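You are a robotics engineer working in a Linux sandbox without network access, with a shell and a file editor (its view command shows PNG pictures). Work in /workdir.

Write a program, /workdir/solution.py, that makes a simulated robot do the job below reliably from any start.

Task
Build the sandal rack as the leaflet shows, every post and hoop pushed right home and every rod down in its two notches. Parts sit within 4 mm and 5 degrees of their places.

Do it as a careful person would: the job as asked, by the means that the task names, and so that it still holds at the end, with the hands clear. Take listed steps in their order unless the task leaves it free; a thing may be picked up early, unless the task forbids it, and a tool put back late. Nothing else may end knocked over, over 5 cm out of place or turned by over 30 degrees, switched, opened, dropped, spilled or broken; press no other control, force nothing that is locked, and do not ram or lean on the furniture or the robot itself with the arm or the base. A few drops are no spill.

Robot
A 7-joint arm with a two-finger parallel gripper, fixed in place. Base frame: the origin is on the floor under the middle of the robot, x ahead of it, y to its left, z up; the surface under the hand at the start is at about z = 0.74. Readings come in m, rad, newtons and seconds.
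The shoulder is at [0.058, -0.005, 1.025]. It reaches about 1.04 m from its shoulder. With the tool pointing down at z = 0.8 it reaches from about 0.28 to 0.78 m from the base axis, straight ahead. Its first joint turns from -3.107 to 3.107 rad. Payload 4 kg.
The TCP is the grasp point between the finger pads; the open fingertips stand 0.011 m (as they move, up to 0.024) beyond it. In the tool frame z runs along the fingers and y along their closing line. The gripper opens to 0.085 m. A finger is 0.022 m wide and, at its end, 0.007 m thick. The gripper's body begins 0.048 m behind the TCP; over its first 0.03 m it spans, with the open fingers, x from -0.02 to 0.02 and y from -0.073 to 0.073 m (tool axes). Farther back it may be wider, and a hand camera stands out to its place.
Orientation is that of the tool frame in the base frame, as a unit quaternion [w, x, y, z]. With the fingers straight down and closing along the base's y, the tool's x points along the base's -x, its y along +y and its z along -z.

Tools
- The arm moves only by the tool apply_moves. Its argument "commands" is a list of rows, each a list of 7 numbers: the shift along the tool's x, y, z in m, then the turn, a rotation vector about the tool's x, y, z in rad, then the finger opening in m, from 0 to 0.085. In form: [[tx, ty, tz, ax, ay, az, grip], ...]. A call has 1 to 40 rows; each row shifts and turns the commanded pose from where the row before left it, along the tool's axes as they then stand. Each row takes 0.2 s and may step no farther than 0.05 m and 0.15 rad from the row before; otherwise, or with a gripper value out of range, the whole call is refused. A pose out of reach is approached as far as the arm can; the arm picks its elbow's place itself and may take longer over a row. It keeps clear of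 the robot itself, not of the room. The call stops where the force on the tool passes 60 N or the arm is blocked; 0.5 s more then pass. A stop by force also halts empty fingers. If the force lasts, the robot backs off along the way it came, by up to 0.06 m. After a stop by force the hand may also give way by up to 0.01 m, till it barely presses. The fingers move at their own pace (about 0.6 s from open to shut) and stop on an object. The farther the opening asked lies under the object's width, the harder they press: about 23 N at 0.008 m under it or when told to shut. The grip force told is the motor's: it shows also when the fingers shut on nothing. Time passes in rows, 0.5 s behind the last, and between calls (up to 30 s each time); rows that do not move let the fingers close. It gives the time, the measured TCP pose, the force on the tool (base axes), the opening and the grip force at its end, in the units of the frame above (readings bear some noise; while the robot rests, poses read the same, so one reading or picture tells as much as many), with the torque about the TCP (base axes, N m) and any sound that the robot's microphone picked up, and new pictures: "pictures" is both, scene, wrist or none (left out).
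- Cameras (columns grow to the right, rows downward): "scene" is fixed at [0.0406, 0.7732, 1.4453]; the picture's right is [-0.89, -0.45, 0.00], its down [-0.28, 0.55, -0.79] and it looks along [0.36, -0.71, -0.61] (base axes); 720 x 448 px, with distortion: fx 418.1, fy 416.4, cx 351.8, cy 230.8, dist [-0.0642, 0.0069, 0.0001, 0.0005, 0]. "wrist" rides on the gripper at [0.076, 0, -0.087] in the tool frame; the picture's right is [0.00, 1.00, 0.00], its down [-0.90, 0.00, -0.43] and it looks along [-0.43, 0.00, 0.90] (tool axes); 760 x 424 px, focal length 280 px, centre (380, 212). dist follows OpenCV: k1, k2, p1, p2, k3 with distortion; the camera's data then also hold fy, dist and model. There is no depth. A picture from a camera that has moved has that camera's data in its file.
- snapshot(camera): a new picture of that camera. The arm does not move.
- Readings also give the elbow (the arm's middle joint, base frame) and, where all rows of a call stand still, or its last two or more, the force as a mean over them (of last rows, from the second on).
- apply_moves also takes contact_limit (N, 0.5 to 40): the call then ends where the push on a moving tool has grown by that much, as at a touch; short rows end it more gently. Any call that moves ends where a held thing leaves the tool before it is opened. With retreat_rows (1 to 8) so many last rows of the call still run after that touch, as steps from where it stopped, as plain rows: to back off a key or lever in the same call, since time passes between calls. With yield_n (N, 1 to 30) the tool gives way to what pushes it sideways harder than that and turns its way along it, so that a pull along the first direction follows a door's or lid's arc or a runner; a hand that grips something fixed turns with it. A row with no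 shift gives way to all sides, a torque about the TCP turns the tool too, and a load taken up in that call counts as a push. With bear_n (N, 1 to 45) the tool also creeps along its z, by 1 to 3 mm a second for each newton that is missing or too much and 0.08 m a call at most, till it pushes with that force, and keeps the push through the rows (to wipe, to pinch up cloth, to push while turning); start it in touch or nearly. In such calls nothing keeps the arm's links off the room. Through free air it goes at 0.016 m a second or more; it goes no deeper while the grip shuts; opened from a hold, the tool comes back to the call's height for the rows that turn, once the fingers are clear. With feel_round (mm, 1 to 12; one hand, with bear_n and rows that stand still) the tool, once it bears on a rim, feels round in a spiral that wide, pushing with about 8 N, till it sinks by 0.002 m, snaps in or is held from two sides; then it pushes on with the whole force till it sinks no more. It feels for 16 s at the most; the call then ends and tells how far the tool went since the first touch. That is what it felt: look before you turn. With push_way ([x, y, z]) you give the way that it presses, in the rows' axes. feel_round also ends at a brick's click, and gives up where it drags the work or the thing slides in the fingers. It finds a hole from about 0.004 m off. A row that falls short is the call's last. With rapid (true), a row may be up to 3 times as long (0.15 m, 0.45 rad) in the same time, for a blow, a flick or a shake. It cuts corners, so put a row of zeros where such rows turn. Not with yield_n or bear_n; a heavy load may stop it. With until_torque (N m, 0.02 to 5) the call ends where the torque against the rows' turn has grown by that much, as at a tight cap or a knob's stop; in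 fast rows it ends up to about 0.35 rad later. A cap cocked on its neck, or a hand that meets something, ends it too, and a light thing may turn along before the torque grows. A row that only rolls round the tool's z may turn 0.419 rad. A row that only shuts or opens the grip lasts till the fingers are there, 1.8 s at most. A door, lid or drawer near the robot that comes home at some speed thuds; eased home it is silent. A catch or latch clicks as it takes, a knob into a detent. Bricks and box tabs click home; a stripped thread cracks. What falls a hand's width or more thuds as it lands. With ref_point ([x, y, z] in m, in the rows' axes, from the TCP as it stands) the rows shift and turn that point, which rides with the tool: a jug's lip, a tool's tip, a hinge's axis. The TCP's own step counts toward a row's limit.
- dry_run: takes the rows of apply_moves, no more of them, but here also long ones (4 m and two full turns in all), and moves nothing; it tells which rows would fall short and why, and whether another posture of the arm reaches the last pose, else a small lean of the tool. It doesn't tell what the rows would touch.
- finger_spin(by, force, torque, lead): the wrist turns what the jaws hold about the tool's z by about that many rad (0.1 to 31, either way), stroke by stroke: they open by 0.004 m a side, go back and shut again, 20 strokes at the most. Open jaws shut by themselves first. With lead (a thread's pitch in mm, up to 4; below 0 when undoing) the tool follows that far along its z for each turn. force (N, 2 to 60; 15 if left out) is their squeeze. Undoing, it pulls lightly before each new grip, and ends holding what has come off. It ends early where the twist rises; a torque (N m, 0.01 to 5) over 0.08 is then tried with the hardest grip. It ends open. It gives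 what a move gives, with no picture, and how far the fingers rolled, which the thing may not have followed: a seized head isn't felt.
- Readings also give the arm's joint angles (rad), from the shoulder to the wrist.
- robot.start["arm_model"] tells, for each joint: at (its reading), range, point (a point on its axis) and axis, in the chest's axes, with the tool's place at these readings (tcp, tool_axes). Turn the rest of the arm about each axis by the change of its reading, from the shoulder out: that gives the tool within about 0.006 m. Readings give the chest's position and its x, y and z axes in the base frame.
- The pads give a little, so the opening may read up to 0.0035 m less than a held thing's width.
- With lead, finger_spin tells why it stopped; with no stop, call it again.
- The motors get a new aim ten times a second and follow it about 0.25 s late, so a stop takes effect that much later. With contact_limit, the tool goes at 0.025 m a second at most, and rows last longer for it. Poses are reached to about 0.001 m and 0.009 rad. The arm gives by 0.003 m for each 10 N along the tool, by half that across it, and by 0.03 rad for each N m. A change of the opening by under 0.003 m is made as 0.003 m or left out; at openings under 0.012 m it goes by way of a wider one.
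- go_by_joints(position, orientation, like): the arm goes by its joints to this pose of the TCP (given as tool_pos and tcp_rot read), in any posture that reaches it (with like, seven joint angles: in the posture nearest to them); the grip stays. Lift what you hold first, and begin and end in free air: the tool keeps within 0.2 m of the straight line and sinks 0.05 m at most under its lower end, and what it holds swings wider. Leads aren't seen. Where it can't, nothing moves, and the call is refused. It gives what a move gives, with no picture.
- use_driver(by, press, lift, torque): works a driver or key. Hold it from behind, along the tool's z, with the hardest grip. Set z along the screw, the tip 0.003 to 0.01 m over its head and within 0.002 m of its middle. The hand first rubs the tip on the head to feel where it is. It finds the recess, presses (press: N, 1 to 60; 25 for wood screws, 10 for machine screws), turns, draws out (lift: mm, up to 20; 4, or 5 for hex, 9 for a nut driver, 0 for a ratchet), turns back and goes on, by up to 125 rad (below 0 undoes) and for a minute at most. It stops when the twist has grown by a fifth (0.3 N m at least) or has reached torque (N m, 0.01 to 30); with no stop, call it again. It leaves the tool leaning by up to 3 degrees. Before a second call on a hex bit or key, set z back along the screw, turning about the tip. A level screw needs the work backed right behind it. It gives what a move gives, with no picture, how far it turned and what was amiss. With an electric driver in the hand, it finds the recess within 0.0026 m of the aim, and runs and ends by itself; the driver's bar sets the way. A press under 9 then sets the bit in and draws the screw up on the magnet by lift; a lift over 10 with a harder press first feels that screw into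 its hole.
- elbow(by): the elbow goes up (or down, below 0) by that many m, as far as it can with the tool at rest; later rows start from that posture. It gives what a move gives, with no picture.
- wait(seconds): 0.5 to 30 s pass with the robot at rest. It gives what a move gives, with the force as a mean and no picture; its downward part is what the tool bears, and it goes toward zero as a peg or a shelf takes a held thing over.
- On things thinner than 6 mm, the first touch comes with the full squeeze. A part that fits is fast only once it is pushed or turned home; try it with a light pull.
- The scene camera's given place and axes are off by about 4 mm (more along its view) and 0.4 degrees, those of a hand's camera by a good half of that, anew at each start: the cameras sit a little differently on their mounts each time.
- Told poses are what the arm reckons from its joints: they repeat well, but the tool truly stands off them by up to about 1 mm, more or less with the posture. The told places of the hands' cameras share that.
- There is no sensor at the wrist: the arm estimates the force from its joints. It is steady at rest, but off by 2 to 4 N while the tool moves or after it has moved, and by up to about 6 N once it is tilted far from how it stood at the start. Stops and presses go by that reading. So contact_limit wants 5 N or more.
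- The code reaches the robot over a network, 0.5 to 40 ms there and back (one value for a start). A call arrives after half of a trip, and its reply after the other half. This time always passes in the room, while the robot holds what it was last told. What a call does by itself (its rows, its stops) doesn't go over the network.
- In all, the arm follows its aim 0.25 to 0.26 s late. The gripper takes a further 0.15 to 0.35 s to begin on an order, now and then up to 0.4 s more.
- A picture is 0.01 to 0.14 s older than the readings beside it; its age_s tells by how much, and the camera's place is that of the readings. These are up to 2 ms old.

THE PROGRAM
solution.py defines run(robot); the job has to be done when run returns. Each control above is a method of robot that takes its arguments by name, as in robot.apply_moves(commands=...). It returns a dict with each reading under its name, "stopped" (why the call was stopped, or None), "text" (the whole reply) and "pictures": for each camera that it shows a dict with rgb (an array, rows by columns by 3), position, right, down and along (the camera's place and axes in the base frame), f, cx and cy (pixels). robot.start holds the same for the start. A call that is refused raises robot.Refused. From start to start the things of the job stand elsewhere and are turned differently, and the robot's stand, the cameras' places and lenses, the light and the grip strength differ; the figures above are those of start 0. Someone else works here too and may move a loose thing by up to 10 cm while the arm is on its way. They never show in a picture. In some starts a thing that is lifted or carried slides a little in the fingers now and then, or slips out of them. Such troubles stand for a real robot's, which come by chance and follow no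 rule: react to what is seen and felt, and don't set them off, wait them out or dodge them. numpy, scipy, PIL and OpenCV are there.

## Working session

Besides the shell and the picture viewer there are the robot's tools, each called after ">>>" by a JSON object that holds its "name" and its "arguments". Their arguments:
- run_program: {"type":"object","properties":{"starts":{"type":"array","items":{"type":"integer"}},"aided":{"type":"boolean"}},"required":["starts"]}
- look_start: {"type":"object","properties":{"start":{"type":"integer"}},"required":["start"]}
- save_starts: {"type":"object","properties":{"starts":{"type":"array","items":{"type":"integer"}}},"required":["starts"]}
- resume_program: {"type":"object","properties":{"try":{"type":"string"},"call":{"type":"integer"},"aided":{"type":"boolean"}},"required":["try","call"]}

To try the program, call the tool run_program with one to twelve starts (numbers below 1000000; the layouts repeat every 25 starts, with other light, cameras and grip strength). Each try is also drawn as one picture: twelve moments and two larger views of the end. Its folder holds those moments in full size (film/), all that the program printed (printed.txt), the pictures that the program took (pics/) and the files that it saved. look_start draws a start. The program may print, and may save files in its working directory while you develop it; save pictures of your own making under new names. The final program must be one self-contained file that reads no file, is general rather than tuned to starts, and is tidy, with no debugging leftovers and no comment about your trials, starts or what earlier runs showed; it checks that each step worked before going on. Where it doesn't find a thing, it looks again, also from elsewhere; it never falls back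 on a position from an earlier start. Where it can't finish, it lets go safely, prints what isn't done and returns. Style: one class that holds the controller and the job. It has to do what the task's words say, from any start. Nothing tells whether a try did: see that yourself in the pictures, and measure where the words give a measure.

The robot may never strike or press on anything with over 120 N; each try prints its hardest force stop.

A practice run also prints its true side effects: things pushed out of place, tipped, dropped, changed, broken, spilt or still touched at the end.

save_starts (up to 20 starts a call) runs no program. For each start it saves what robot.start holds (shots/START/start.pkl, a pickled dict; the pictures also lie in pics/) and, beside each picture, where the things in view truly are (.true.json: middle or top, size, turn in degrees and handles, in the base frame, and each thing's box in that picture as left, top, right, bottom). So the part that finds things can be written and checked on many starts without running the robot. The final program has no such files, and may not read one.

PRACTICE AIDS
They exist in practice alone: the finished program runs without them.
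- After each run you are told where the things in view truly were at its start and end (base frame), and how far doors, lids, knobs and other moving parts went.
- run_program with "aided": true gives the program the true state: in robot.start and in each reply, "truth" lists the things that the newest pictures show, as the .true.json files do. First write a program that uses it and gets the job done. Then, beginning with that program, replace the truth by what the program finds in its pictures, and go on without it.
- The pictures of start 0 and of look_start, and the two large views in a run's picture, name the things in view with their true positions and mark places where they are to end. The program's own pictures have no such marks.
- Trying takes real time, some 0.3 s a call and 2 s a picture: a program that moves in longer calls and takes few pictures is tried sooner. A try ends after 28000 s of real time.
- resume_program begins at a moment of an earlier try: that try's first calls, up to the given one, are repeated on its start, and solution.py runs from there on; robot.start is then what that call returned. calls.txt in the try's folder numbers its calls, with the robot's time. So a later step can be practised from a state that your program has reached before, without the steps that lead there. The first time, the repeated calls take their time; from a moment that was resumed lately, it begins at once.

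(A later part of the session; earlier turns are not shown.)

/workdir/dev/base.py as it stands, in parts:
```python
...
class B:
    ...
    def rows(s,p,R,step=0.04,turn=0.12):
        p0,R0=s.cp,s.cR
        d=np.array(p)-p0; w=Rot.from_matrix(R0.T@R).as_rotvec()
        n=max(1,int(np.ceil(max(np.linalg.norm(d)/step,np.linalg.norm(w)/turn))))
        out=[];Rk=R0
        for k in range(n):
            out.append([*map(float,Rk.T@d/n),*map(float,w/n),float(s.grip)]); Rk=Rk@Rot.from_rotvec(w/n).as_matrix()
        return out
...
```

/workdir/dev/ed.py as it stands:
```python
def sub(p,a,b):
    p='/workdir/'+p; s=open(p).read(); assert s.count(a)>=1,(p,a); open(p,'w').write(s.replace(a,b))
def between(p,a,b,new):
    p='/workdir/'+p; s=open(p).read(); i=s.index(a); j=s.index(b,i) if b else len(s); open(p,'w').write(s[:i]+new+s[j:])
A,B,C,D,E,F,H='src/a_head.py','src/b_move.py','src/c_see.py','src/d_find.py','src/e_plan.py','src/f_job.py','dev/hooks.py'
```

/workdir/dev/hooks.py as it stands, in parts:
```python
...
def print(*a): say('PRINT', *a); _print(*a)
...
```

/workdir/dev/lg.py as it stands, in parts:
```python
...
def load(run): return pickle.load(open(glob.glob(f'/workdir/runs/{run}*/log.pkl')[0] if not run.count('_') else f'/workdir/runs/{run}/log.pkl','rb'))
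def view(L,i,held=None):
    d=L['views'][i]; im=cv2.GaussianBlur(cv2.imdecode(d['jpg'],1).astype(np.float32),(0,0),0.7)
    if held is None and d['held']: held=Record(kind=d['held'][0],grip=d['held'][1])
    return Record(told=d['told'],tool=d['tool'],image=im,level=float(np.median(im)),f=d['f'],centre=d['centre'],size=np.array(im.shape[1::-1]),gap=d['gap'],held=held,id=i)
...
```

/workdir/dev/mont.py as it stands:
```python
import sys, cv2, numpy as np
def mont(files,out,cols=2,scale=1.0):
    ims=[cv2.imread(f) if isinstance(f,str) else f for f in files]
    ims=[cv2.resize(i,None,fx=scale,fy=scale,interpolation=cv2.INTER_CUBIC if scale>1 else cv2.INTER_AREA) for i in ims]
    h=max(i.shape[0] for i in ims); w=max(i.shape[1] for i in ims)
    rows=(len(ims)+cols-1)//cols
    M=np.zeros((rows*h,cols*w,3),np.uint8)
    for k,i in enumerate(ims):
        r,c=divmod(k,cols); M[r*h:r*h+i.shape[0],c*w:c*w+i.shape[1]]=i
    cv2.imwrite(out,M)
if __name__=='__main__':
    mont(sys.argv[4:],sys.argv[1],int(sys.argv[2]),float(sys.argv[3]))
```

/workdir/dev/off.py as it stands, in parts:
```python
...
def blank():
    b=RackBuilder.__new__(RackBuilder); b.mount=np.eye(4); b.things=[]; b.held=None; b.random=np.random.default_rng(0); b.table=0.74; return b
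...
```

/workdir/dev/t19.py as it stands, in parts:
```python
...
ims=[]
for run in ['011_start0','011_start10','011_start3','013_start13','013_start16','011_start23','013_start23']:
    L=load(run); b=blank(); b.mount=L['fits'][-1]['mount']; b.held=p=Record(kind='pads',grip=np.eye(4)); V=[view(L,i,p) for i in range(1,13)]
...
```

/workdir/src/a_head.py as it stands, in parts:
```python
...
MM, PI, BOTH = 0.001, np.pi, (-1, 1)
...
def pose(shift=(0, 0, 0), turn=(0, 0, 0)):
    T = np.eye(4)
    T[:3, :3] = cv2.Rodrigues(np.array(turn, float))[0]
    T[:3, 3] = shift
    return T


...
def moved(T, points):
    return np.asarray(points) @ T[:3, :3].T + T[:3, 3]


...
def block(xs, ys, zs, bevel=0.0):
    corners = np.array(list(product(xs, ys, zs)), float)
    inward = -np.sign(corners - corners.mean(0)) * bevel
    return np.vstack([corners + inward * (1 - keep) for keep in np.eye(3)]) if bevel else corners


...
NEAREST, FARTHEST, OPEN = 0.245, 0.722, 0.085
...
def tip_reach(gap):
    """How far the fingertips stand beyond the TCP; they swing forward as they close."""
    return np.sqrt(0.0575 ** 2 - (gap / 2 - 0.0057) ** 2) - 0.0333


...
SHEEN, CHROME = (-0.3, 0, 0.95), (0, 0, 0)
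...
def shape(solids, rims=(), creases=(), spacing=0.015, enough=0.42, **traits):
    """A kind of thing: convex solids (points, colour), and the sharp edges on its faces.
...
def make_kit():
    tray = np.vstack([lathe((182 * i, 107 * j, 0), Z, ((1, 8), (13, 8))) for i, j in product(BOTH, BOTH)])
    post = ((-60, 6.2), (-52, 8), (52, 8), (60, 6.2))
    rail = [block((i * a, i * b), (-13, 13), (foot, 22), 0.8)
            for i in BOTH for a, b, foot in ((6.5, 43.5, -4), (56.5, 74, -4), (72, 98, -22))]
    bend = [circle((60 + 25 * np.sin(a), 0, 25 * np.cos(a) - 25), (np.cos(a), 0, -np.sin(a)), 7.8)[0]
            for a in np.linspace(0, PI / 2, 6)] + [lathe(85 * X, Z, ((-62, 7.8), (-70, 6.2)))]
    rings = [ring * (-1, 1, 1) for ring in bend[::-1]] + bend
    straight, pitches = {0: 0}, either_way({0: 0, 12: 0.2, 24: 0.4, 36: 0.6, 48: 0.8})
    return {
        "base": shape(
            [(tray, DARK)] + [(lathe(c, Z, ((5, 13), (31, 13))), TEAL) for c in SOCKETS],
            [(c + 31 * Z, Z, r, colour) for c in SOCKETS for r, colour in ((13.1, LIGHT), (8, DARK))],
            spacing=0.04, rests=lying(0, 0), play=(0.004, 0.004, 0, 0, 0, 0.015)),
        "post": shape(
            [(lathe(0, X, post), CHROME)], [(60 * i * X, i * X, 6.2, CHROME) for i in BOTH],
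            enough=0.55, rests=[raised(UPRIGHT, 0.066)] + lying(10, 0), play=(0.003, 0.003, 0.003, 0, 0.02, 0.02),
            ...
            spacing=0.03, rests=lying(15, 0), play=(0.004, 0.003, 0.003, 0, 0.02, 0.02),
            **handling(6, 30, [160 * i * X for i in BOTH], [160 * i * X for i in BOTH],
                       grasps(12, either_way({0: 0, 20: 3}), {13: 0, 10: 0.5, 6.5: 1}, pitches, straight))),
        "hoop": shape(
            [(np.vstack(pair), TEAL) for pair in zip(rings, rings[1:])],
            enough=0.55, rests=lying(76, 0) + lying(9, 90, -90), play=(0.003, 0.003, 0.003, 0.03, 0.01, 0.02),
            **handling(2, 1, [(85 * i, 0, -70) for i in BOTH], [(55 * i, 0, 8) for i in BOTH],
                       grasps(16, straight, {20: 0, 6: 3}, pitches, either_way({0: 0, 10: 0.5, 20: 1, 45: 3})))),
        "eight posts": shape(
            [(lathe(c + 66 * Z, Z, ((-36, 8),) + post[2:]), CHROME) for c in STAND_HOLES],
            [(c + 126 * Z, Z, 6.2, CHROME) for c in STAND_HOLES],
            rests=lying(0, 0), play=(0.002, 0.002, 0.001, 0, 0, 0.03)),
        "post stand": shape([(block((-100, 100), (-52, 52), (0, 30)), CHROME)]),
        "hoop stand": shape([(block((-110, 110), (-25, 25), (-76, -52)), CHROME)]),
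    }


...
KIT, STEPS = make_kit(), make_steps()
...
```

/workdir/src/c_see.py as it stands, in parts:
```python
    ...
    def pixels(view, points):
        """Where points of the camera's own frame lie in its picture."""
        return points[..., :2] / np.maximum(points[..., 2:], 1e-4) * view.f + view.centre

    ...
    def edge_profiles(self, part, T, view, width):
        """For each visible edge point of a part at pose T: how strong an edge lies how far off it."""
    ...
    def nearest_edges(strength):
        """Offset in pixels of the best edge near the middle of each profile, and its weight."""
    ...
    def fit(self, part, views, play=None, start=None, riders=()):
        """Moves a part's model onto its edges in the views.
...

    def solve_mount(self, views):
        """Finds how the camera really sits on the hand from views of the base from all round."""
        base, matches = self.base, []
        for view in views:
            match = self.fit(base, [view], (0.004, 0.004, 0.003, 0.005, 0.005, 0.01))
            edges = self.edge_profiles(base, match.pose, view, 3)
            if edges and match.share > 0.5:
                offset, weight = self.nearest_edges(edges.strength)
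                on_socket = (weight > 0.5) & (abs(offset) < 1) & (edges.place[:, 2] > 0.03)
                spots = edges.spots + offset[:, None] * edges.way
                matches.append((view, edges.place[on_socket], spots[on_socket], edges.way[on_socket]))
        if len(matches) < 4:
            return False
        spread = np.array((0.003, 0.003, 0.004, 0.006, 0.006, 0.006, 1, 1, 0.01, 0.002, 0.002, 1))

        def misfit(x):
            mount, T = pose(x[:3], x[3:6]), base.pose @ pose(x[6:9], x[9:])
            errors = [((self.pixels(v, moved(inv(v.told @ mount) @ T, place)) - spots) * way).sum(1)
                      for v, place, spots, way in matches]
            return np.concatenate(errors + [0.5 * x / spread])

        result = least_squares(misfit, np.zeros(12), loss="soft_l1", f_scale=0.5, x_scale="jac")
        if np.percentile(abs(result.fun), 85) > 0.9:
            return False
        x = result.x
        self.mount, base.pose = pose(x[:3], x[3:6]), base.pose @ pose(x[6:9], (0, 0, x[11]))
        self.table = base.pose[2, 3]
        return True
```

View /workdir/pics/a.png

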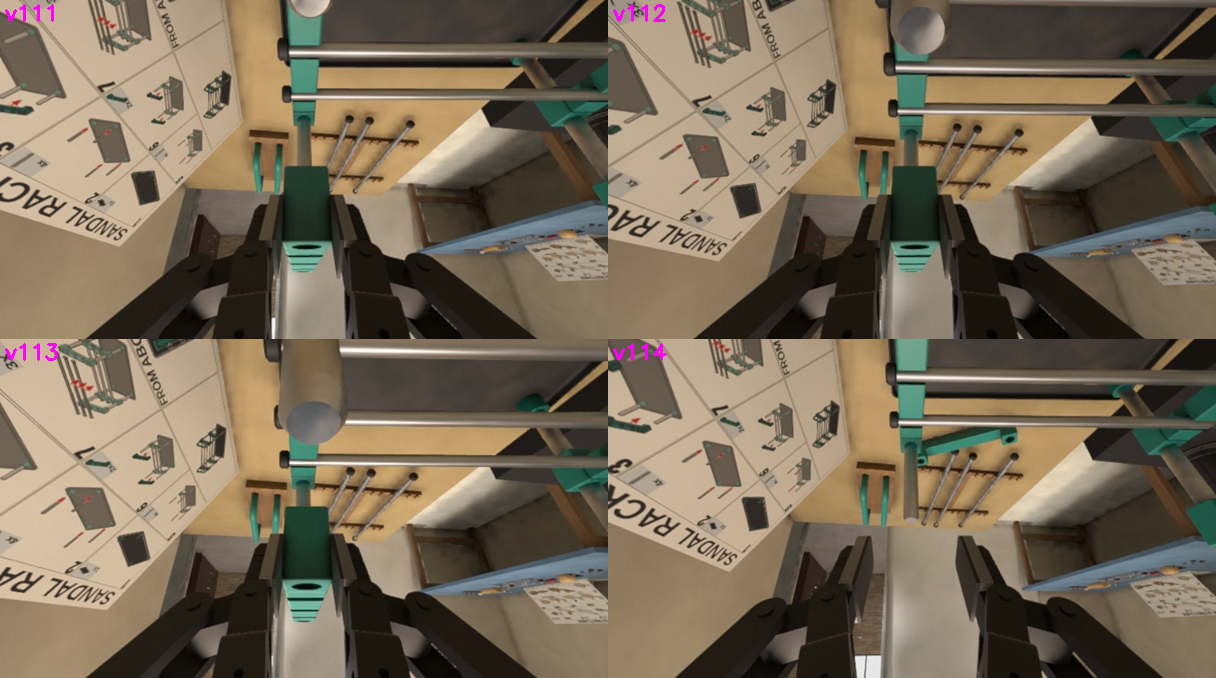

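View /workdir/pics/b.png

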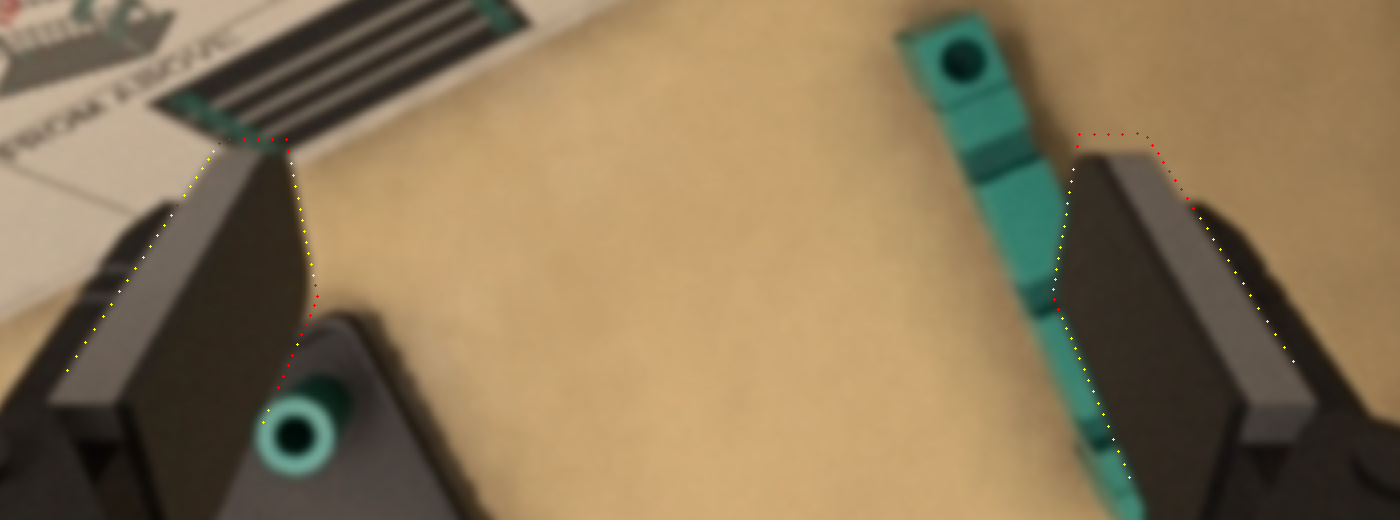

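```bash
cd /workdir/dev; python3 - <<'EOF'
from lg import *
L=load('013_start16')
for i in (108,109,110):
    d=L['views'][i]; print(i,d['tool'][:3,3],[(t['centre'],t['yaw'],t['foot_top_z']) for t in d['truth'] if t['name']=='side rail'], (d['tool']@d['held'][1])[:3,3] if d['held'] else '')
EOF
cat > t20.py <<'EOF'
from lg import *
for run,py in [('011_start0',0),('011_start10',.27),('011_start3',-.23),('013_start13',-.07),('013_start16',0),('011_start23',-1.41),('013_start23',-1.39)]:
    L=load(run); b=blank(); b.mount=m0=L['fits'][-1]['mount']; F=L['fits'][1]; base=b.base=Record(kind='base',pose=[T for k,T,o in F['things'] if k=='base'][0]); V=[view(L,i) for i in range(1,13)]
    M=[]
    for v in V:
        match=b.fit(base,[v],(0.004,0.004,0.003,0.005,0.005,0.01)); e=b.edge_profiles(base,match.pose,v,3)
        if e and match.share>.5:
            o,w=b.nearest_edges(e.strength); k=(w>.5)&(abs(o)<1)&(e.place[:,2]>.03); M.append((v,e.place[k],(e.spots+o[:,None]*e.way)[k],e.way[k]))
    seat=np.mean([inv(v.tool)@v.told for v in V],0); P=np.array((0,0,-0.005)); seen=moved(inv(seat@m0),P+py*MM*Y)
    spread=np.array((0.003,0.003,0.004,0.006,0.006,0.006,1,1,0.01,0.002,0.002,1))
    def parts(x):
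        mount,T=pose(x[:3],x[3:6]),base.pose@pose(x[6:9],x[9:])
        return [((b.pixels(v,moved(inv(v.told@mount)@T,p))-s)*w).sum(1) for v,p,s,w in M],moved(seat@mount,seen)[1]*1e3
    for W in(0,100):
        r=least_squares(lambda x:np.concatenate(parts(x)[0]+[.5*x/spread,[W*parts(x)[1]]]),np.zeros(12),loss='soft_l1',f_scale=.5,x_scale='jac'); e,y=parts(r.x)
        print(run,W,r.x[:6]*1e3,'base',r.x[6:]*1e3,'pad y %.2f cost %.0f'%(y,r.cost),[(v.id,len(a),round(float(np.sqrt(np.mean(a**2))),2)) for (v,*_),a in zip(M,e) if len(a)] if '13_start23' in run else '')
EOF
python3 t20.py
```

```text
108 [ 0.62 -0.59  0.85] [([0.301, -0.047, 0.867], 7.0, [0.845, 0.889]), ([0.619, -0.009, 0.867], -173.0, [0.845, 0.889]), ([0.63, -0.597, 0.762], 84.0, [0.74, 0.784]), ([0.3, -0.047, 0.991], -173.0, [0.969, 1.013])] 
109 [ 0.62 -0.6   0.82] [([0.301, -0.047, 0.867], 7.0, [0.845, 0.889]), ([0.619, -0.009, 0.867], -173.0, [0.845, 0.889]), ([0.72, -0.607, 0.802], 83.0, [0.78, 0.824]), ([0.3, -0.047, 0.991], -173.0, [0.969, 1.013])] [ 0.63 -0.6   0.8 ]
110 [ 0.62 -0.03  1.08] [([0.301, -0.047, 0.867], 7.0, [0.845, 0.889]), ([0.619, -0.009, 0.867], -173.0, [0.845, 0.889]), ([0.608, 0.078, 1.056], -174.0, [1.034, 1.079]), ([0.3, -0.047, 0.991], -173.0, [0.969, 1.013])] [ 0.62 -0.01  1.06]
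011_start0 0 [ 1.8  -2.01  2.84  1.05 -2.52  2.96] base [ 0.17  0.13  0.3  -1.5  -0.15  0.47] pad y -0.14 cost 65 
011_start0 100 [ 1.98 -2.11  2.87  0.78 -2.92  2.91] base [ 0.18  0.13  0.26 -1.41  0.02  0.51] pad y -0.00 cost 65 
011_start10 0 [ 0.25  1.03  2.27 -0.34  0.55 -2.54] base [-0.06  0.04 -0.12 -0.38 -0.14 -0.15] pad y 0.19 cost 61 
011_start10 100 [ 0.01  1.12  2.23 -0.1   1.07 -2.42] base [-0.07  0.04 -0.06 -0.54 -0.2  -0.24] pad y 0.00 cost 63 
011_start3 0 [-1.43  0.33  2.05  3.91 -0.67  0.97] base [-0.05  0.03 -0.09 -1.12 -0.51 -0.05] pad y -0.20 cost 37 
011_start3 100 [-1.18  0.05  2.18  3.31 -1.14  0.98] base [-0.06  0.01 -0.24 -0.81 -0.37 -0.04] pad y -0.00 cost 39 
013_start13 0 [ 0.86 -1.04 -1.01  0.14  4.08  0.82] base [ 0.01  0.    0.02  1.61 -0.03 -0.06] pad y -0.09 cost 191 
013_start13 100 [ 0.97 -1.1  -0.99 -0.01  3.85  0.77] base [ 0.01  0.   -0.01  1.66 -0.02 -0.02] pad y -0.00 cost 192 
013_start16 0 [-1.96 -0.46  6.17  2.69  3.44  0.97] base [ 0.02 -0.02 -0.07  1.05 -0.87  0.06] pad y 0.05 cost 121 
013_start16 100 [-2.02 -0.44  6.17  2.74  3.57  1.01] base [ 0.01 -0.01 -0.07  1.06 -0.9   0.02] pad y 0.00 cost 121 
011_start23 0 [-0.98 -1.15 -4.06 -1.28  0.27  2.15] base [ 0.04 -0.03 -0.05  1.17  1.67 -0.17] pad y -1.44 cost 227 
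011_start23 100 [ 0.23 -1.9  -3.77 -3.15 -2.1   1.43] base [ 0.05 -0.06 -0.37  0.48  2.02  0.88] pad y -0.47 cost 275 
013_start23 0 [-0.9  -1.08 -4.27 -1.09  1.    2.28] base [ 0.01 -0.01 -0.05  0.54 -0.37  0.03] pad y -1.34 cost 187 [(1, 56, 0.54), (3, 61, 0.4), (4, 271, 0.54), (5, 186, 0.4), (7, 193, 0.56), (8, 144, 0.48), (9, 271, 0.48), (10, 272, 0.45), (11, 268, 0.56), (12, 276, 0.56)]
013_start23 100 [ 0.23 -1.74 -4.07 -2.79 -1.24  1.61] base [ 0.   -0.04 -0.29 -0.21 -0.14  0.94] pad y -0.44 cost 231 [(1, 56, 0.73), (3, 61, 0.45), (4, 271, 0.59), (5, 186, 0.43), (7, 193, 0.6), (8, 144, 0.51), (9, 271, 0.53), (10, 272, 0.45), (11, 268, 0.63), (12, 276, 0.57)]
```

```bash
cd /workdir
cd dev; cat > t19.py <<'EOF'
from lg import *
import off; hb=off.hand_boxes; off.hand_boxes=lambda g: hb(g)[6:]
D=[]
for run in ['011_start0','011_start10','011_start3','013_start16']:
    L=load(run); p=Record(kind='pads',grip=np.eye(4)); D.append((L['fits'][-1]['mount'],p,[view(L,i,p) for i in range(1,13)]))
print(tip_reach(OPEN))
for tip,bev,inner,outer in [(10.5,2,42.5,49.5),(10.5,3,42.5,49.5),(10,2,42.7,49.7),(10.5,2,42.7,50),(10.5,2.5,42.8,49.8)]:
    KIT['pads']=shape([(np.vstack([block((-w,w),(inner*i,outer*i),(-26,z)) for w,z in((11,tip-bev),(11-bev,tip))]),CHROME) for i in BOTH]); s=''
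    for m0,p,V in D:
        b=blank(); b.mount=m0; b.held=p; m=b.fit(p,V,(0.002,0.002,0.002,0.002,0,0.002)); e=b.edge_profiles(p,V[2].tool@m.pose,V[2],3); o,w=b.nearest_edges(e.strength)
        s+=f' {m.pose[:3,3]*1e3} {m.share:.2f} {np.median(abs(o)):.2f}'
    print(tip,bev,inner,outer,s)
EOF
python3 t19.py
```

```text
0.010881557238286654
10.5 2 42.5 49.5  [-0.2  -0.02 -0.24] 0.88 0.33 [-0.07  0.18  0.01] 0.85 0.39 [-0.43 -0.25 -0.36] 0.89 0.44 [-0.32 -0.11 -0.79] 0.86 0.42
10.5 3 42.5 49.5  [-0.14 -0.   -0.02] 0.89 0.33 [-0.    0.16  0.41] 0.86 0.44 [-0.31 -0.24  0.17] 0.89 0.45 [-0.23 -0.07 -0.45] 0.87 0.37
10 2 42.7 49.7  [-0.46 -0.02  0.7 ] 0.89 0.32 [-0.31  0.17  0.97] 0.86 0.40 [-0.68 -0.25  0.58] 0.89 0.48 [-0.57 -0.08  0.1 ] 0.89 0.45
10.5 2 42.7 50  [-0.87 -0.02  0.29] 0.87 0.32 [-0.7   0.17  0.66] 0.83 0.33 [-1.07 -0.26  0.37] 0.83 0.51 [-0.94 -0.08 -0.21] 0.78 0.38
10.5 2.5 42.8 49.8  [-0.57 -0.03  0.47] 0.90 0.27 [-0.42  0.18  0.86] 0.86 0.33 [-0.77 -0.24  0.53] 0.89 0.50 [-0.67 -0.08 -0.  ] 0.90 0.38
```

```bash
cd /workdir/dev; python3 - <<'EOF'
from ed import *
sub(A,'''        "eight posts": shape(''','''        "open pads": shape([(pad * (1, i, 1), CHROME) for i in BOTH]),
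        "eight posts": shape(''')
sub(A,'''    straight, pitches =''','''    pad = np.vstack([block((-w - 0.2, w - 0.2), (42.5, 49.5), (-26, z)) for w, z in ((11, 7.5), (8, 10.5))])
    straight, pitches =''')
between(C,'    def solve_mount(',None,'''    def sighting(self, thing, view, lowest):
        """The edge points of a thing, from a height up, that a view shows clearly, and where it shows them."""
        match = self.fit(thing, [view], (0.003, 0.003, 0.003, 0.005, 0.005, 0.01))
        edges = self.edge_profiles(thing, match.pose, view, 3)
        if not edges or match.share < 0.5:
            return np.zeros((0, 3)), np.zeros((0, 2)), np.zeros((0, 2))
        offset, weight = self.nearest_edges(edges.strength)
        clear = (weight > 0.5) & (abs(offset) < 1) & (edges.place[:, 2] > lowest)
        return edges.place[clear], (edges.spots + offset[:, None] * edges.way)[clear], edges.way[clear]

    def solve_mount(self, views):
        """Finds how the camera really sits on the hand, from the pads and from the sockets seen from all round.

        The arm is a little off in each posture, so each view gets a small shift of its own.
        """
        sockets = [self.sighting(self.base, view, 0.03) for view in views]
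        pads = [self.sighting(Record(kind="open pads", pose=view.tool), view, -1) for view in views]
        if sum(len(place) > 50 for place, _, _ in sockets) < 4:
            return False
        spread = np.r_[[0.004] * 6, 1, 1, 0.01, 0.002, 0.002, 1, [0.0006] * 3 * len(views)]

        def misfit(x):
            mount, T, errors = pose(x[:3], x[3:6]), self.base.pose @ pose(x[6:9], x[9:12]), []
            for view, shift, *sightings in zip(views, x[12:].reshape(-1, 3), sockets, pads):
                for where, (place, spots, way) in zip((pose(shift) @ T, view.tool), sightings):
                    errors.append(((self.pixels(view, moved(inv(view.told @ mount) @ where, place)) - spots) * way).sum(1))
            errors = np.concatenate(errors)
            return np.r_[errors / (1 + errors ** 2) ** 0.25, 2 * x / spread]

        result = least_squares(misfit, 0 * spread, x_scale="jac")
        if np.percentile(abs(result.fun), 85) > 0.8:
            return False
        x = result.x
        self.mount, self.base.pose = pose(x[:3], x[3:6]), self.base.pose @ pose(x[6:9], (0, 0, x[11]))
        self.table = self.base.pose[2, 3]
        return True
''')
EOF
cat > t20.py <<'EOF'
from lg import *
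import off
ls=off.least_squares; R=[]
def spy(*a,**k): r=ls(*a,**k); R.append(r); return r
off.least_squares=spy
for run in ['011_start0','011_start10','011_start3','013_start13','013_start16','011_start23','013_start23']:
    L=load(run); b=blank(); b.base=Record(kind='base',pose=L['fits'][0]['result'][0]); b.things=[b.base]; V=[view(L,i) for i in range(1,13)]; t=time.time()
    ok=b.solve_mount(V),b.solve_mount(V); x=R[-1].x*1e3; rows=[]
    for n,d in enumerate(L['views']):
        if d['held'] and d['held'][0]=='post' and not L['views'][n-1]['held'] and abs(d['held'][1][2,0])>.99:
            b.held=p=Record(kind='post',grip=d['held'][1]); m=b.fit(p,[view(L,n,p)],(0.0007,0.0015,0.0007,0.01,0.005,0.0)); P=[(.06,0,0),(-.06,0,0)]; rows.append(((moved(m.pose,P)-moved(p.grip,P))*1e3).ravel()[:5])
    print(run,ok,round(time.time()-t),x[:6].round(1),'z',round(b.table*1e3,1),'res',np.percentile(abs(R[-1].fun),85).round(2),'post',np.mean(rows,0).round(1),'views',x[-12:].round(1))
EOF
python3 t20.py
```

```text
011_start0 (True, True) 3 [ 2.  -2.3  3.2  0.3 -2.7  3.2] z 740.6 res 0.47 post [-0.4 -0.1  0.2 -0.1 -0. ] views [ 0.2 -0.2  0.1 -0.  -0.1 -0.1 -0.1  0.2 -0.1 -0.   0.2  0. ]
011_start10 (True, True) 3 [ 0.2  1.5  1.9  0.5  0.7 -2.4] z 740.7 res 0.44 post [-0.8 -0.  -0.3 -0.4 -0.3] views [ 0.2 -0.   0.1 -0.1  0.1  0.  -0.1 -0.1 -0.   0.  -0.1  0. ]
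011_start3 (True, True) 3 [-1.1  0.2  1.9  3.5 -1.3  0.7] z 740.4 res 0.44 post [-0.3 -0.   0.2  0.1  0.2] views [ 0.  -0.1 -0.1  0.2  0.1 -0.1  0.  -0.1 -0.  -0.  -0.  -0.1]
013_start13 (True, True) 3 [ 1.1 -0.6 -0.6  0.9  3.6  0.3] z 740.3 res 0.6 post [-0.4 -0.2  0.1 -0.3  0.1] views [ 0.1 -0.3  0.1 -0.   0.   0.1 -0.1  0.3  0.2  0.3  0.3  0.2]
013_start16 (True, True) 3 [-1.9 -0.7  6.5  2.2  3.5  1.7] z 740.3 res 0.54 post [-0.2 -0.   0.5 -0.1  0.4] views [ 0.2 -0.  -0.1  0.1 -0.1 -0.2 -0.2 -0.  -0.1 -0.1  0.2  0.2]
011_start23 (True, True) 3 [ 0.8 -0.8 -3.9 -1.2 -2.8  0.9] z 740.1 res 0.67 post [-0.6  0.   0.  -0.7  0.4] views [ 0.7  0.4 -0.2 -0.1 -0.8 -0.1 -0.2 -0.1  0.3  0.1  0.5  0.3]
013_start23 (True, True) 3 [ 0.6 -0.7 -3.9 -0.8 -1.5  1.2] z 740.0 res 0.64 post [-0.3  0.   0.3 -0.3  0.2] views [ 0.6 -0.  -0.1 -0.  -0.6  0.1 -0.5 -0.3  0.3  0.3  0.4  0.4]
```

```bash
cd /workdir/runs; for r in 013_start*; do echo $r $(grep -E '^  peck.*True' $r/trace.txt | sed 's/.*\] \[/[/; s/ True//'); done; echo; grep -h -A1 'probe [0-9]* 30 left' 013_start*/trace.txt | grep ' fit ' | awk '{print $3, $(NF-1)}' | sort | awk '{a[$1]=a[$1]" "$2} END{for(k in a) print k, a[k]}'; grep -h 'grip v' 013_start*/trace.txt | awk '{printf "%s ", $(NF-1)}'; echo; sed -n '/SLOT 18/,/SLOT 19/p' 013_start23/trace.txt | cut -c1-150 | head -42;  sed -n '/SLOT 1 post/,/SLOT 2/p' 013_start23/trace.txt | grep 'peck\|rim\|settle\|fit.*base' | cut -c1-90 | head -32
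```

```text
013_start0 [-1.1] [-0.4] [-1.] [-0.9] [-0.1 -1.4] [-0. -0.]
013_start13 [-0.2] [-0.3] [0.2] [-0.1] [ 0.1 -1.7] [0.2 0. ] [-2.2 -2.7] [-2.5 -2.3] [-1.8 -2.8] [-1.8 -1.3] [-1.4] [-0.1] [-0.9] [-1.5] [-0.1 -0.4]
013_start16 [-1.1] [-0.6] [-0.9] [-1.3] [ 1.2 -1.8] [-0. -1.9] [2.1 1.5] [-2.1 -1. ] [-2.6 -0.8] [-0.8] [-0.3] [-1.] [-1.1] [ 0.8 -2.1] [-3.1 -5.1]
013_start23 [-0.7] [-0.2] [0.8] [-0.8] [-0.1 -0.3] [0.2 0.1] [-2.1 -2.6] [-4.2 -3.6] [-4. -3.4] [-2.3 -1.7] [-1.8 -1.9] [-0.6] [-0.3] [-0.6] [-0.3] [ 0.3 -1.7] [-0.5 -0.7] [-3.3 -2. ] [-2.7 -2.2] [-5.6 -4.2] [-0.4 -2.9] [-4.4 -5. ]

rod  0.73 0.75 0.76 0.77 0.77 0.81 0.81 0.83 0.84 0.84 0.9 0.91 0.92 0.93 0.93 0.93
rail  0.22 0.54 0.62 0.66 0.66 0.66 0.68 0.72 0.72 0.73 0.74 0.75 0.85
hoop  0.7 0.83
post  0.63 0.65 0.66 0.68 0.69 0.71 0.72 0.72 0.72 0.72 0.74 0.75 0.75 0.75 0.76 0.78 0.78 0.79 0.79 0.8 0.8 0.8 0.8 0.8 0.81 0.81 0.82 0.83 0.83 0.85 0.86 0.87 0.87 0.9
0.76 0.78 0.81 0.79 0.88 0.89 0.89 0.89 0.76 0.76 0.75 0.73 0.69 0.72 0.78 0.76 0.71 0.66 0.66 0.74 0.77 0.77 0.79 0.77 0.79 0.84 0.82 0.8 0.77 0.76 0.83 0.76 0.83 0.84 0.26 0.3 0.27 0.2 0.71 0.73 0.78 0.73 0.73 0.76 0.76 0.77 0.75 0.76 0.86 0.82 0.8 0.87 0.84 0.84 0.71 0.74 0.76 0.76 0.84 0.81 0.79 0.76 0.82 0.76 0.76 0.79 0.7 0.7 
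SLOT 18 hoop call 441 view 175 t 1232.4
    plan [635.5 301.  816.2] g 0 cost 0.2 tilt 1 [-0.   1.2 -1.1]
    probe 443 10 left [ 1.2  0.7 -0.3] z 890.1 F [-1.6, 0.3, 0.4]  gap 0.0363
    fit 241 hoop [175] [-0.7, -0.4, -0.6, -0.9, -0.6, 2.5] 0.97 332
    fit 242 hoop [106, 175, 175] [-0.6, -0.5, 0.1, 7.0, -0.0, 3.3] 0.92 1447
    probe 444 8 left [ 0.3 -1.4  0.2] z 820.6 F [-0.7, -0.9, 0.4]  gap 0.0363
    probe 446 30 left [ 0.3  0.3 -0.4] z 860.5 F [-1.6, -1.5, 1.0]  gap 0.0156
    fit 243 hoop [176] [0.0, -0.9, -0.0, -1.1, 0.0, -0.0] 0.83 264
    grip v 178 [0.7, -0.2, 0.6, 2.2, -18.4, 0.6] feet [[-0.6, -0.4, -1.0], [-0.6, -0.3, 2.2]] 0.84 270
    fit 244 base [178] [0.4, 0.4, 0.0, 0.0, 0.0, -1.4] 0.6 175
    probe 450 6 left [-0.1  0.1 -0.9] z 1099.6 F [-0.8, 0.1, 1.6]  gap 0.0156
    grip v 179 [-0.0, -0.1, 0.0, -0.0, 0.7, 0.3] feet [[0.0, -0.1, 0.1], [0.0, -0.0, -0.0]] 0.81 245
    fit 245 base [178, 179] [-0.2, -0.1, 0.0, 0.0, 0.0, -0.7] 0.6 326
    probe 451 6 left [-0.2 -0.3 -0.3] z 1091.3 F [0.3, -0.7, 2.2]  gap 0.0156
    settle 2 [[-0.2, -0.4, -0.3], [-0.0, -0.4, -0.2]]
    probe 453 5 left [0.4 0.1 0.4] z 1080.7 F [0.3, -0.2, 0.6]  gap 0.0156
    grip v 180 [-0.9, 0.0, 1.1, -0.0, -7.6, 0.3] feet [[-1.4, -0.0, 0.5], [-1.4, 0.0, 1.8]] 0.79 230
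    probe 455 12 left [ 1.3 -0.3  5.9] z 1067.6 F [-2.4, -2.1, 1.7] stop gap 0.0156
    grip v 182 [-0.7, -0.1, -0.4, 2.0, -3.6, -1.7] feet [[-0.9, -0.1, -0.7], [-0.9, -0.4, -0.1]] 0.76 209
  peck [0. 0. 0.] [-0.4 -2.9] True
    fit 246 base [183, 184] [-0.3, -0.3, 0.0, 0.0, 0.0, 0.5] 0.58 358
    fit 247 hoop [183, 184] [1.5, -0.1, 1.9, -13.3, -12.2, 16.6] 0.63 164
    fit 248 hoop [183, 184] [1.9, -1.4, -7.2, -8.4, 9.7, 14.9] 0.59 115
    fit 249 hoop [183, 184] [0.1, -0.4, 1.6, 0.2, 40.6, -9.1] 0.24 -350
  inspect [1.4 2.7]
    TRUE rack base [0.449, -0.039, 0.755] -177.0 0 [0.74, 0.771]
    probe 460 10 left [0.1 0.3 0.4] z 1106.8 F [-0.6, -1.4, 1.0]  gap 0.0
    probe 462 35 left [ 4.9 -0.4 26.8] z 1093.2 F [-1.2, -0.8, 7.8] stop gap 0.0
    probe 465 10 left [0.3 0.5 0. ] z 1108.0 F [-1.5, -1.2, 1.2]  gap 0.0
    probe 467 35 left [ 0.9 -0.3 25.5] z 1093.5 F [-1.3, -1.3, 5.6] stop gap 0.0
    fit 250 base [188, 189] [-0.6, 0.0, 0.0, 0.0, 0.0, 2.2] 0.58 431
    fit 251 hoop [188, 189] [-0.3, -0.0, -0.7, 5.1, 25.7, -1.5] 0.6 120
    fit 252 hoop [188, 189] [-0.3, 0.0, -10.5, 5.8, 20.1, -2.5] 0.59 113
    fit 253 hoop [188, 189] [3.2, -2.1, -13.1, 5.3, -15.3, 3.2] 0.38 -67
  inspect [ 0.1 -0.4]
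    TRUE rack base [0.449, -0.039, 0.755] -177.0 0 [0.74, 0.771]
SLOT 19 hoop call 469 view 190 t 1321.2
    fit 21 base [21] [-0.5, 0.1, 0.0, 0.0, 0.0, 0.5] 0.88 168
    fit 22 base [21, 22] [-0.0, 0.1, 0.0, 0.0, 0.0, -0.2] 0.87 332
    settle 3 [[-0.6, -0.5, -0.3]]
  peck [0. 0. 0.] [24.7] False
  rim [0.0, -0.0, -1.2, 0.0, 0.0, -0.0]
    fit 23 base [23] [-0.3, -0.1, 0.0, 0.0, 0.0, -1.5] 0.83 144
    settle 1 [[-0.3, -0.4, 0.8]]
  peck [0. 0. 0.] [25.8] False
    fit 24 base [24] [0.7, 0.4, 0.0, 0.0, 0.0, 1.2] 0.84 151
    settle 2 [[-0.5, 0.5, -1.0]]
  peck [-1.4  0.   0. ] [25.6] False
    fit 25 base [25] [-0.5, -0.3, 0.0, 0.0, 0.0, -1.1] 0.81 139
    settle 1 [[-0.5, 0.1, -0.4]]
  peck [-0.7 -1.2  0. ] [25.7] False
    fit 26 base [26] [0.1, 0.1, 0.0, 0.0, 0.0, 0.8] 0.86 162
    settle 1 [[-0.3, -0.6, -0.3]]
  peck [ 0.7 -1.2  0. ] [25.8] False
    fit 27 base [27] [-0.1, -0.0, 0.0, 0.0, 0.0, -0.6] 0.85 155
    settle 2 [[0.4, 0.2, 0.0]]
  peck [ 1.4 -0.   0. ] [25.6] False
    fit 28 base [28] [0.2, 0.2, 0.0, 0.0, 0.0, 1.0] 0.79 129
    settle 1 [[-0.2, -0.6, 0.0]]
  peck [0.7 1.2 0. ] [25.5] False
    fit 29 base [29] [-0.2, -0.6, 0.0, 0.0, 0.0, -1.4] 0.82 143
    settle 1 [[-0.3, 0.1, 0.1]]
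  peck [-0.7  1.2  0. ] [25.4] False
  rim [0.0, -0.0, -0.2, 0.0, 0.0, 0.0]
    fit 30 base [30] [0.3, 0.1, 0.0, 0.0, 0.0, 0.5] 0.84 149
    settle 2 [[-0.5, 0.3, 0.3]]
  peck [-2.8  0.   0. ] [-0.2] True
    fit 31 base [31, 32] [-0.2, 1.3, 0.0, 0.0, 0.0, -3.5] 0.85 310
```

```bash
cd /workdir && ls -la . src dev runs && wc -l src/*.py
```

```text
.:
total 96
drwxr-xr-x  8 agent agent  4096 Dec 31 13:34 .
drwxr-xr-x 22 root  root   4096 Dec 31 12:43 ..
drwxr-xr-x  2 agent agent  4096 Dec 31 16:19 dev
drwxr-xr-x  2 agent agent  4096 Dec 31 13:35 pics
drwxr-xr-x 24 agent agent  4096 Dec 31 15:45 runs
drwxr-xr-x 27 agent agent  4096 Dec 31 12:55 shots
-rw-r--r--  1 agent agent 60885 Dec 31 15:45 solution.py
drwxr-xr-x  2 agent agent  4096 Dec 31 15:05 src
drwxr-xr-x  3 agent agent  4096 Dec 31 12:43 start0

dev:
total 152
drwxr-xr-x 2 agent agent 4096 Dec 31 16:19 .
drwxr-xr-x 8 agent agent 4096 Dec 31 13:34 ..
-rw-r--r-- 1 agent agent 5032 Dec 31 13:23 base.py
-rwxr-xr-x 1 agent agent  340 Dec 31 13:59 build.sh
-rw-r--r-- 1 agent agent  208 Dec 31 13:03 cal0.npy
-rw-r--r-- 1 agent agent  385 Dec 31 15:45 ed.py
-rw-r--r-- 1 agent agent 5647 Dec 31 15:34 hooks.py
-rw-r--r-- 1 agent agent 2082 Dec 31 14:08 lg.py
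-rw-r--r-- 1 agent agent  619 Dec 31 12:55 mont.py
-rw-r--r-- 1 agent agent 2090 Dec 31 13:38 off.py
-rw-r--r-- 1 agent agent  387 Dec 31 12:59 pk.py
-rw-r--r-- 1 agent agent  803 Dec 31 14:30 slides.py
-rw-r--r-- 1 agent agent 2872 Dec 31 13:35 survey_collect.py
-rw-r--r-- 1 agent agent  256 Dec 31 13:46 sv.py
-rw-r--r-- 1 agent agent 2761 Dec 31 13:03 t1.py
-rw-r--r-- 1 agent agent  681 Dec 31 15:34 t10.py
-rw-r--r-- 1 agent agent  684 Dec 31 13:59 t11.py
-rw-r--r-- 1 agent agent  907 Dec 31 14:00 t12.py
-rw-r--r-- 1 agent agent  888 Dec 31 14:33 t13.py
-rw-r--r-- 1 agent agent 1589 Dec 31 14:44 t14.py
-rw-r--r-- 1 agent agent 1945 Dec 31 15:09 t15.py
-rw-r--r-- 1 agent agent  836 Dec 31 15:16 t16.py
-rw-r--r-- 1 agent agent  840 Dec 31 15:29 t17.py
-rw-r--r-- 1 agent agent  943 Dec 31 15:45 t18.py
-rw-r--r-- 1 agent agent  867 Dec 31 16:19 t19.py
-rw-r--r-- 1 agent agent 1319 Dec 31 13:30 t2.py
-rw-r--r-- 1 agent agent 1008 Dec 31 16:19 t20.py
-rw-r--r-- 1 agent agent  995 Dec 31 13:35 t3.py
-rw-r--r-- 1 agent agent 1633 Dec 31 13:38 t4.py
-rw-r--r-- 1 agent agent 1533 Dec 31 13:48 t5.py
-rw-r--r-- 1 agent agent 1267 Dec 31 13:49 t6.py
-rw-r--r-- 1 agent agent 1376 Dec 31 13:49 t7.py
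-rw-r--r-- 1 agent agent  783 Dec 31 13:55 t8.py
-rw-r--r-- 1 agent agent 1726 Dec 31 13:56 t9.py
-rw-r--r-- 1 agent agent 1234 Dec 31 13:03 v1.py
-rw-r--r-- 1 agent agent 1746 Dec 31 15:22 x_pull.py

runs:
total 96
drwxr-xr-x 24 agent agent 4096 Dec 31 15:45 .
drwxr-xr-x  8 agent agent 4096 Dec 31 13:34 ..
drwxr-xr-x  3 agent agent 4096 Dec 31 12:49 002_start1
drwxr-xr-x  4 agent agent 4096 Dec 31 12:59 004_start0
drwxr-xr-x  4 agent agent 4096 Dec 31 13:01 005_start0
drwxr-xr-x  4 agent agent 4096 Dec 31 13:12 006_start0
drwxr-xr-x  4 agent agent 4096 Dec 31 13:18 007_start0
drwxr-xr-x  4 agent agent 4096 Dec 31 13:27 008_start0
drwxr-xr-x  4 agent agent 4096 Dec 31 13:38 009_start1011
drwxr-xr-x  4 agent agent 4096 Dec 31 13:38 009_start14
drwxr-xr-x  4 agent agent 4096 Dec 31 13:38 009_start17
drwxr-xr-x  4 agent agent 4096 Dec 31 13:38 009_start18
drwxr-xr-x  4 agent agent 4096 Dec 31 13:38 009_start21
drwxr-xr-x  4 agent agent 4096 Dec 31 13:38 009_start523
drwxr-xr-x  4 agent agent 4096 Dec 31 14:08 010_start3
drwxr-xr-x  4 agent agent 4096 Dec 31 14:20 011_start0
drwxr-xr-x  4 agent agent 4096 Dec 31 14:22 011_start10
drwxr-xr-x  4 agent agent 4096 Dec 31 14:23 011_start23
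drwxr-xr-x  4 agent agent 4096 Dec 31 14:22 011_start3
drwxr-xr-x  4 agent agent 4096 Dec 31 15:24 012_start3
drwxr-xr-x  4 agent agent 4096 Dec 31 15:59 013_start0
drwxr-xr-x  4 agent agent 4096 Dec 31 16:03 013_start13
drwxr-xr-x  4 agent agent 4096 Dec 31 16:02 013_start16
drwxr-xr-x  4 agent agent 4096 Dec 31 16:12 013_start23

src:
total 80
drwxr-xr-x 2 agent agent  4096 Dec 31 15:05 .
drwxr-xr-x 8 agent agent  4096 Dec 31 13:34 ..
-rw-r--r-- 1 agent agent 13820 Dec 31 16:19 a_head.py
-rw-r--r-- 1 agent agent  5849 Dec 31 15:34 b_move.py
-rw-r--r-- 1 agent agent 11729 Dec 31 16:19 c_see.py
-rw-r--r-- 1 agent agent  8853 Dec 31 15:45 d_find.py
-rw-r--r-- 1 agent agent  4258 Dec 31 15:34 e_plan.py
-rw-r--r-- 1 agent agent 11387 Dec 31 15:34 f_job.py
-rw-r--r-- 1 agent agent   122 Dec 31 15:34 z_tail.py
  278 src/a_head.py
  106 src/b_move.py
  199 src/c_see.py
  153 src/d_find.py
   78 src/e_plan.py
  226 src/f_job.py
    8 src/z_tail.py
 1048 total
```

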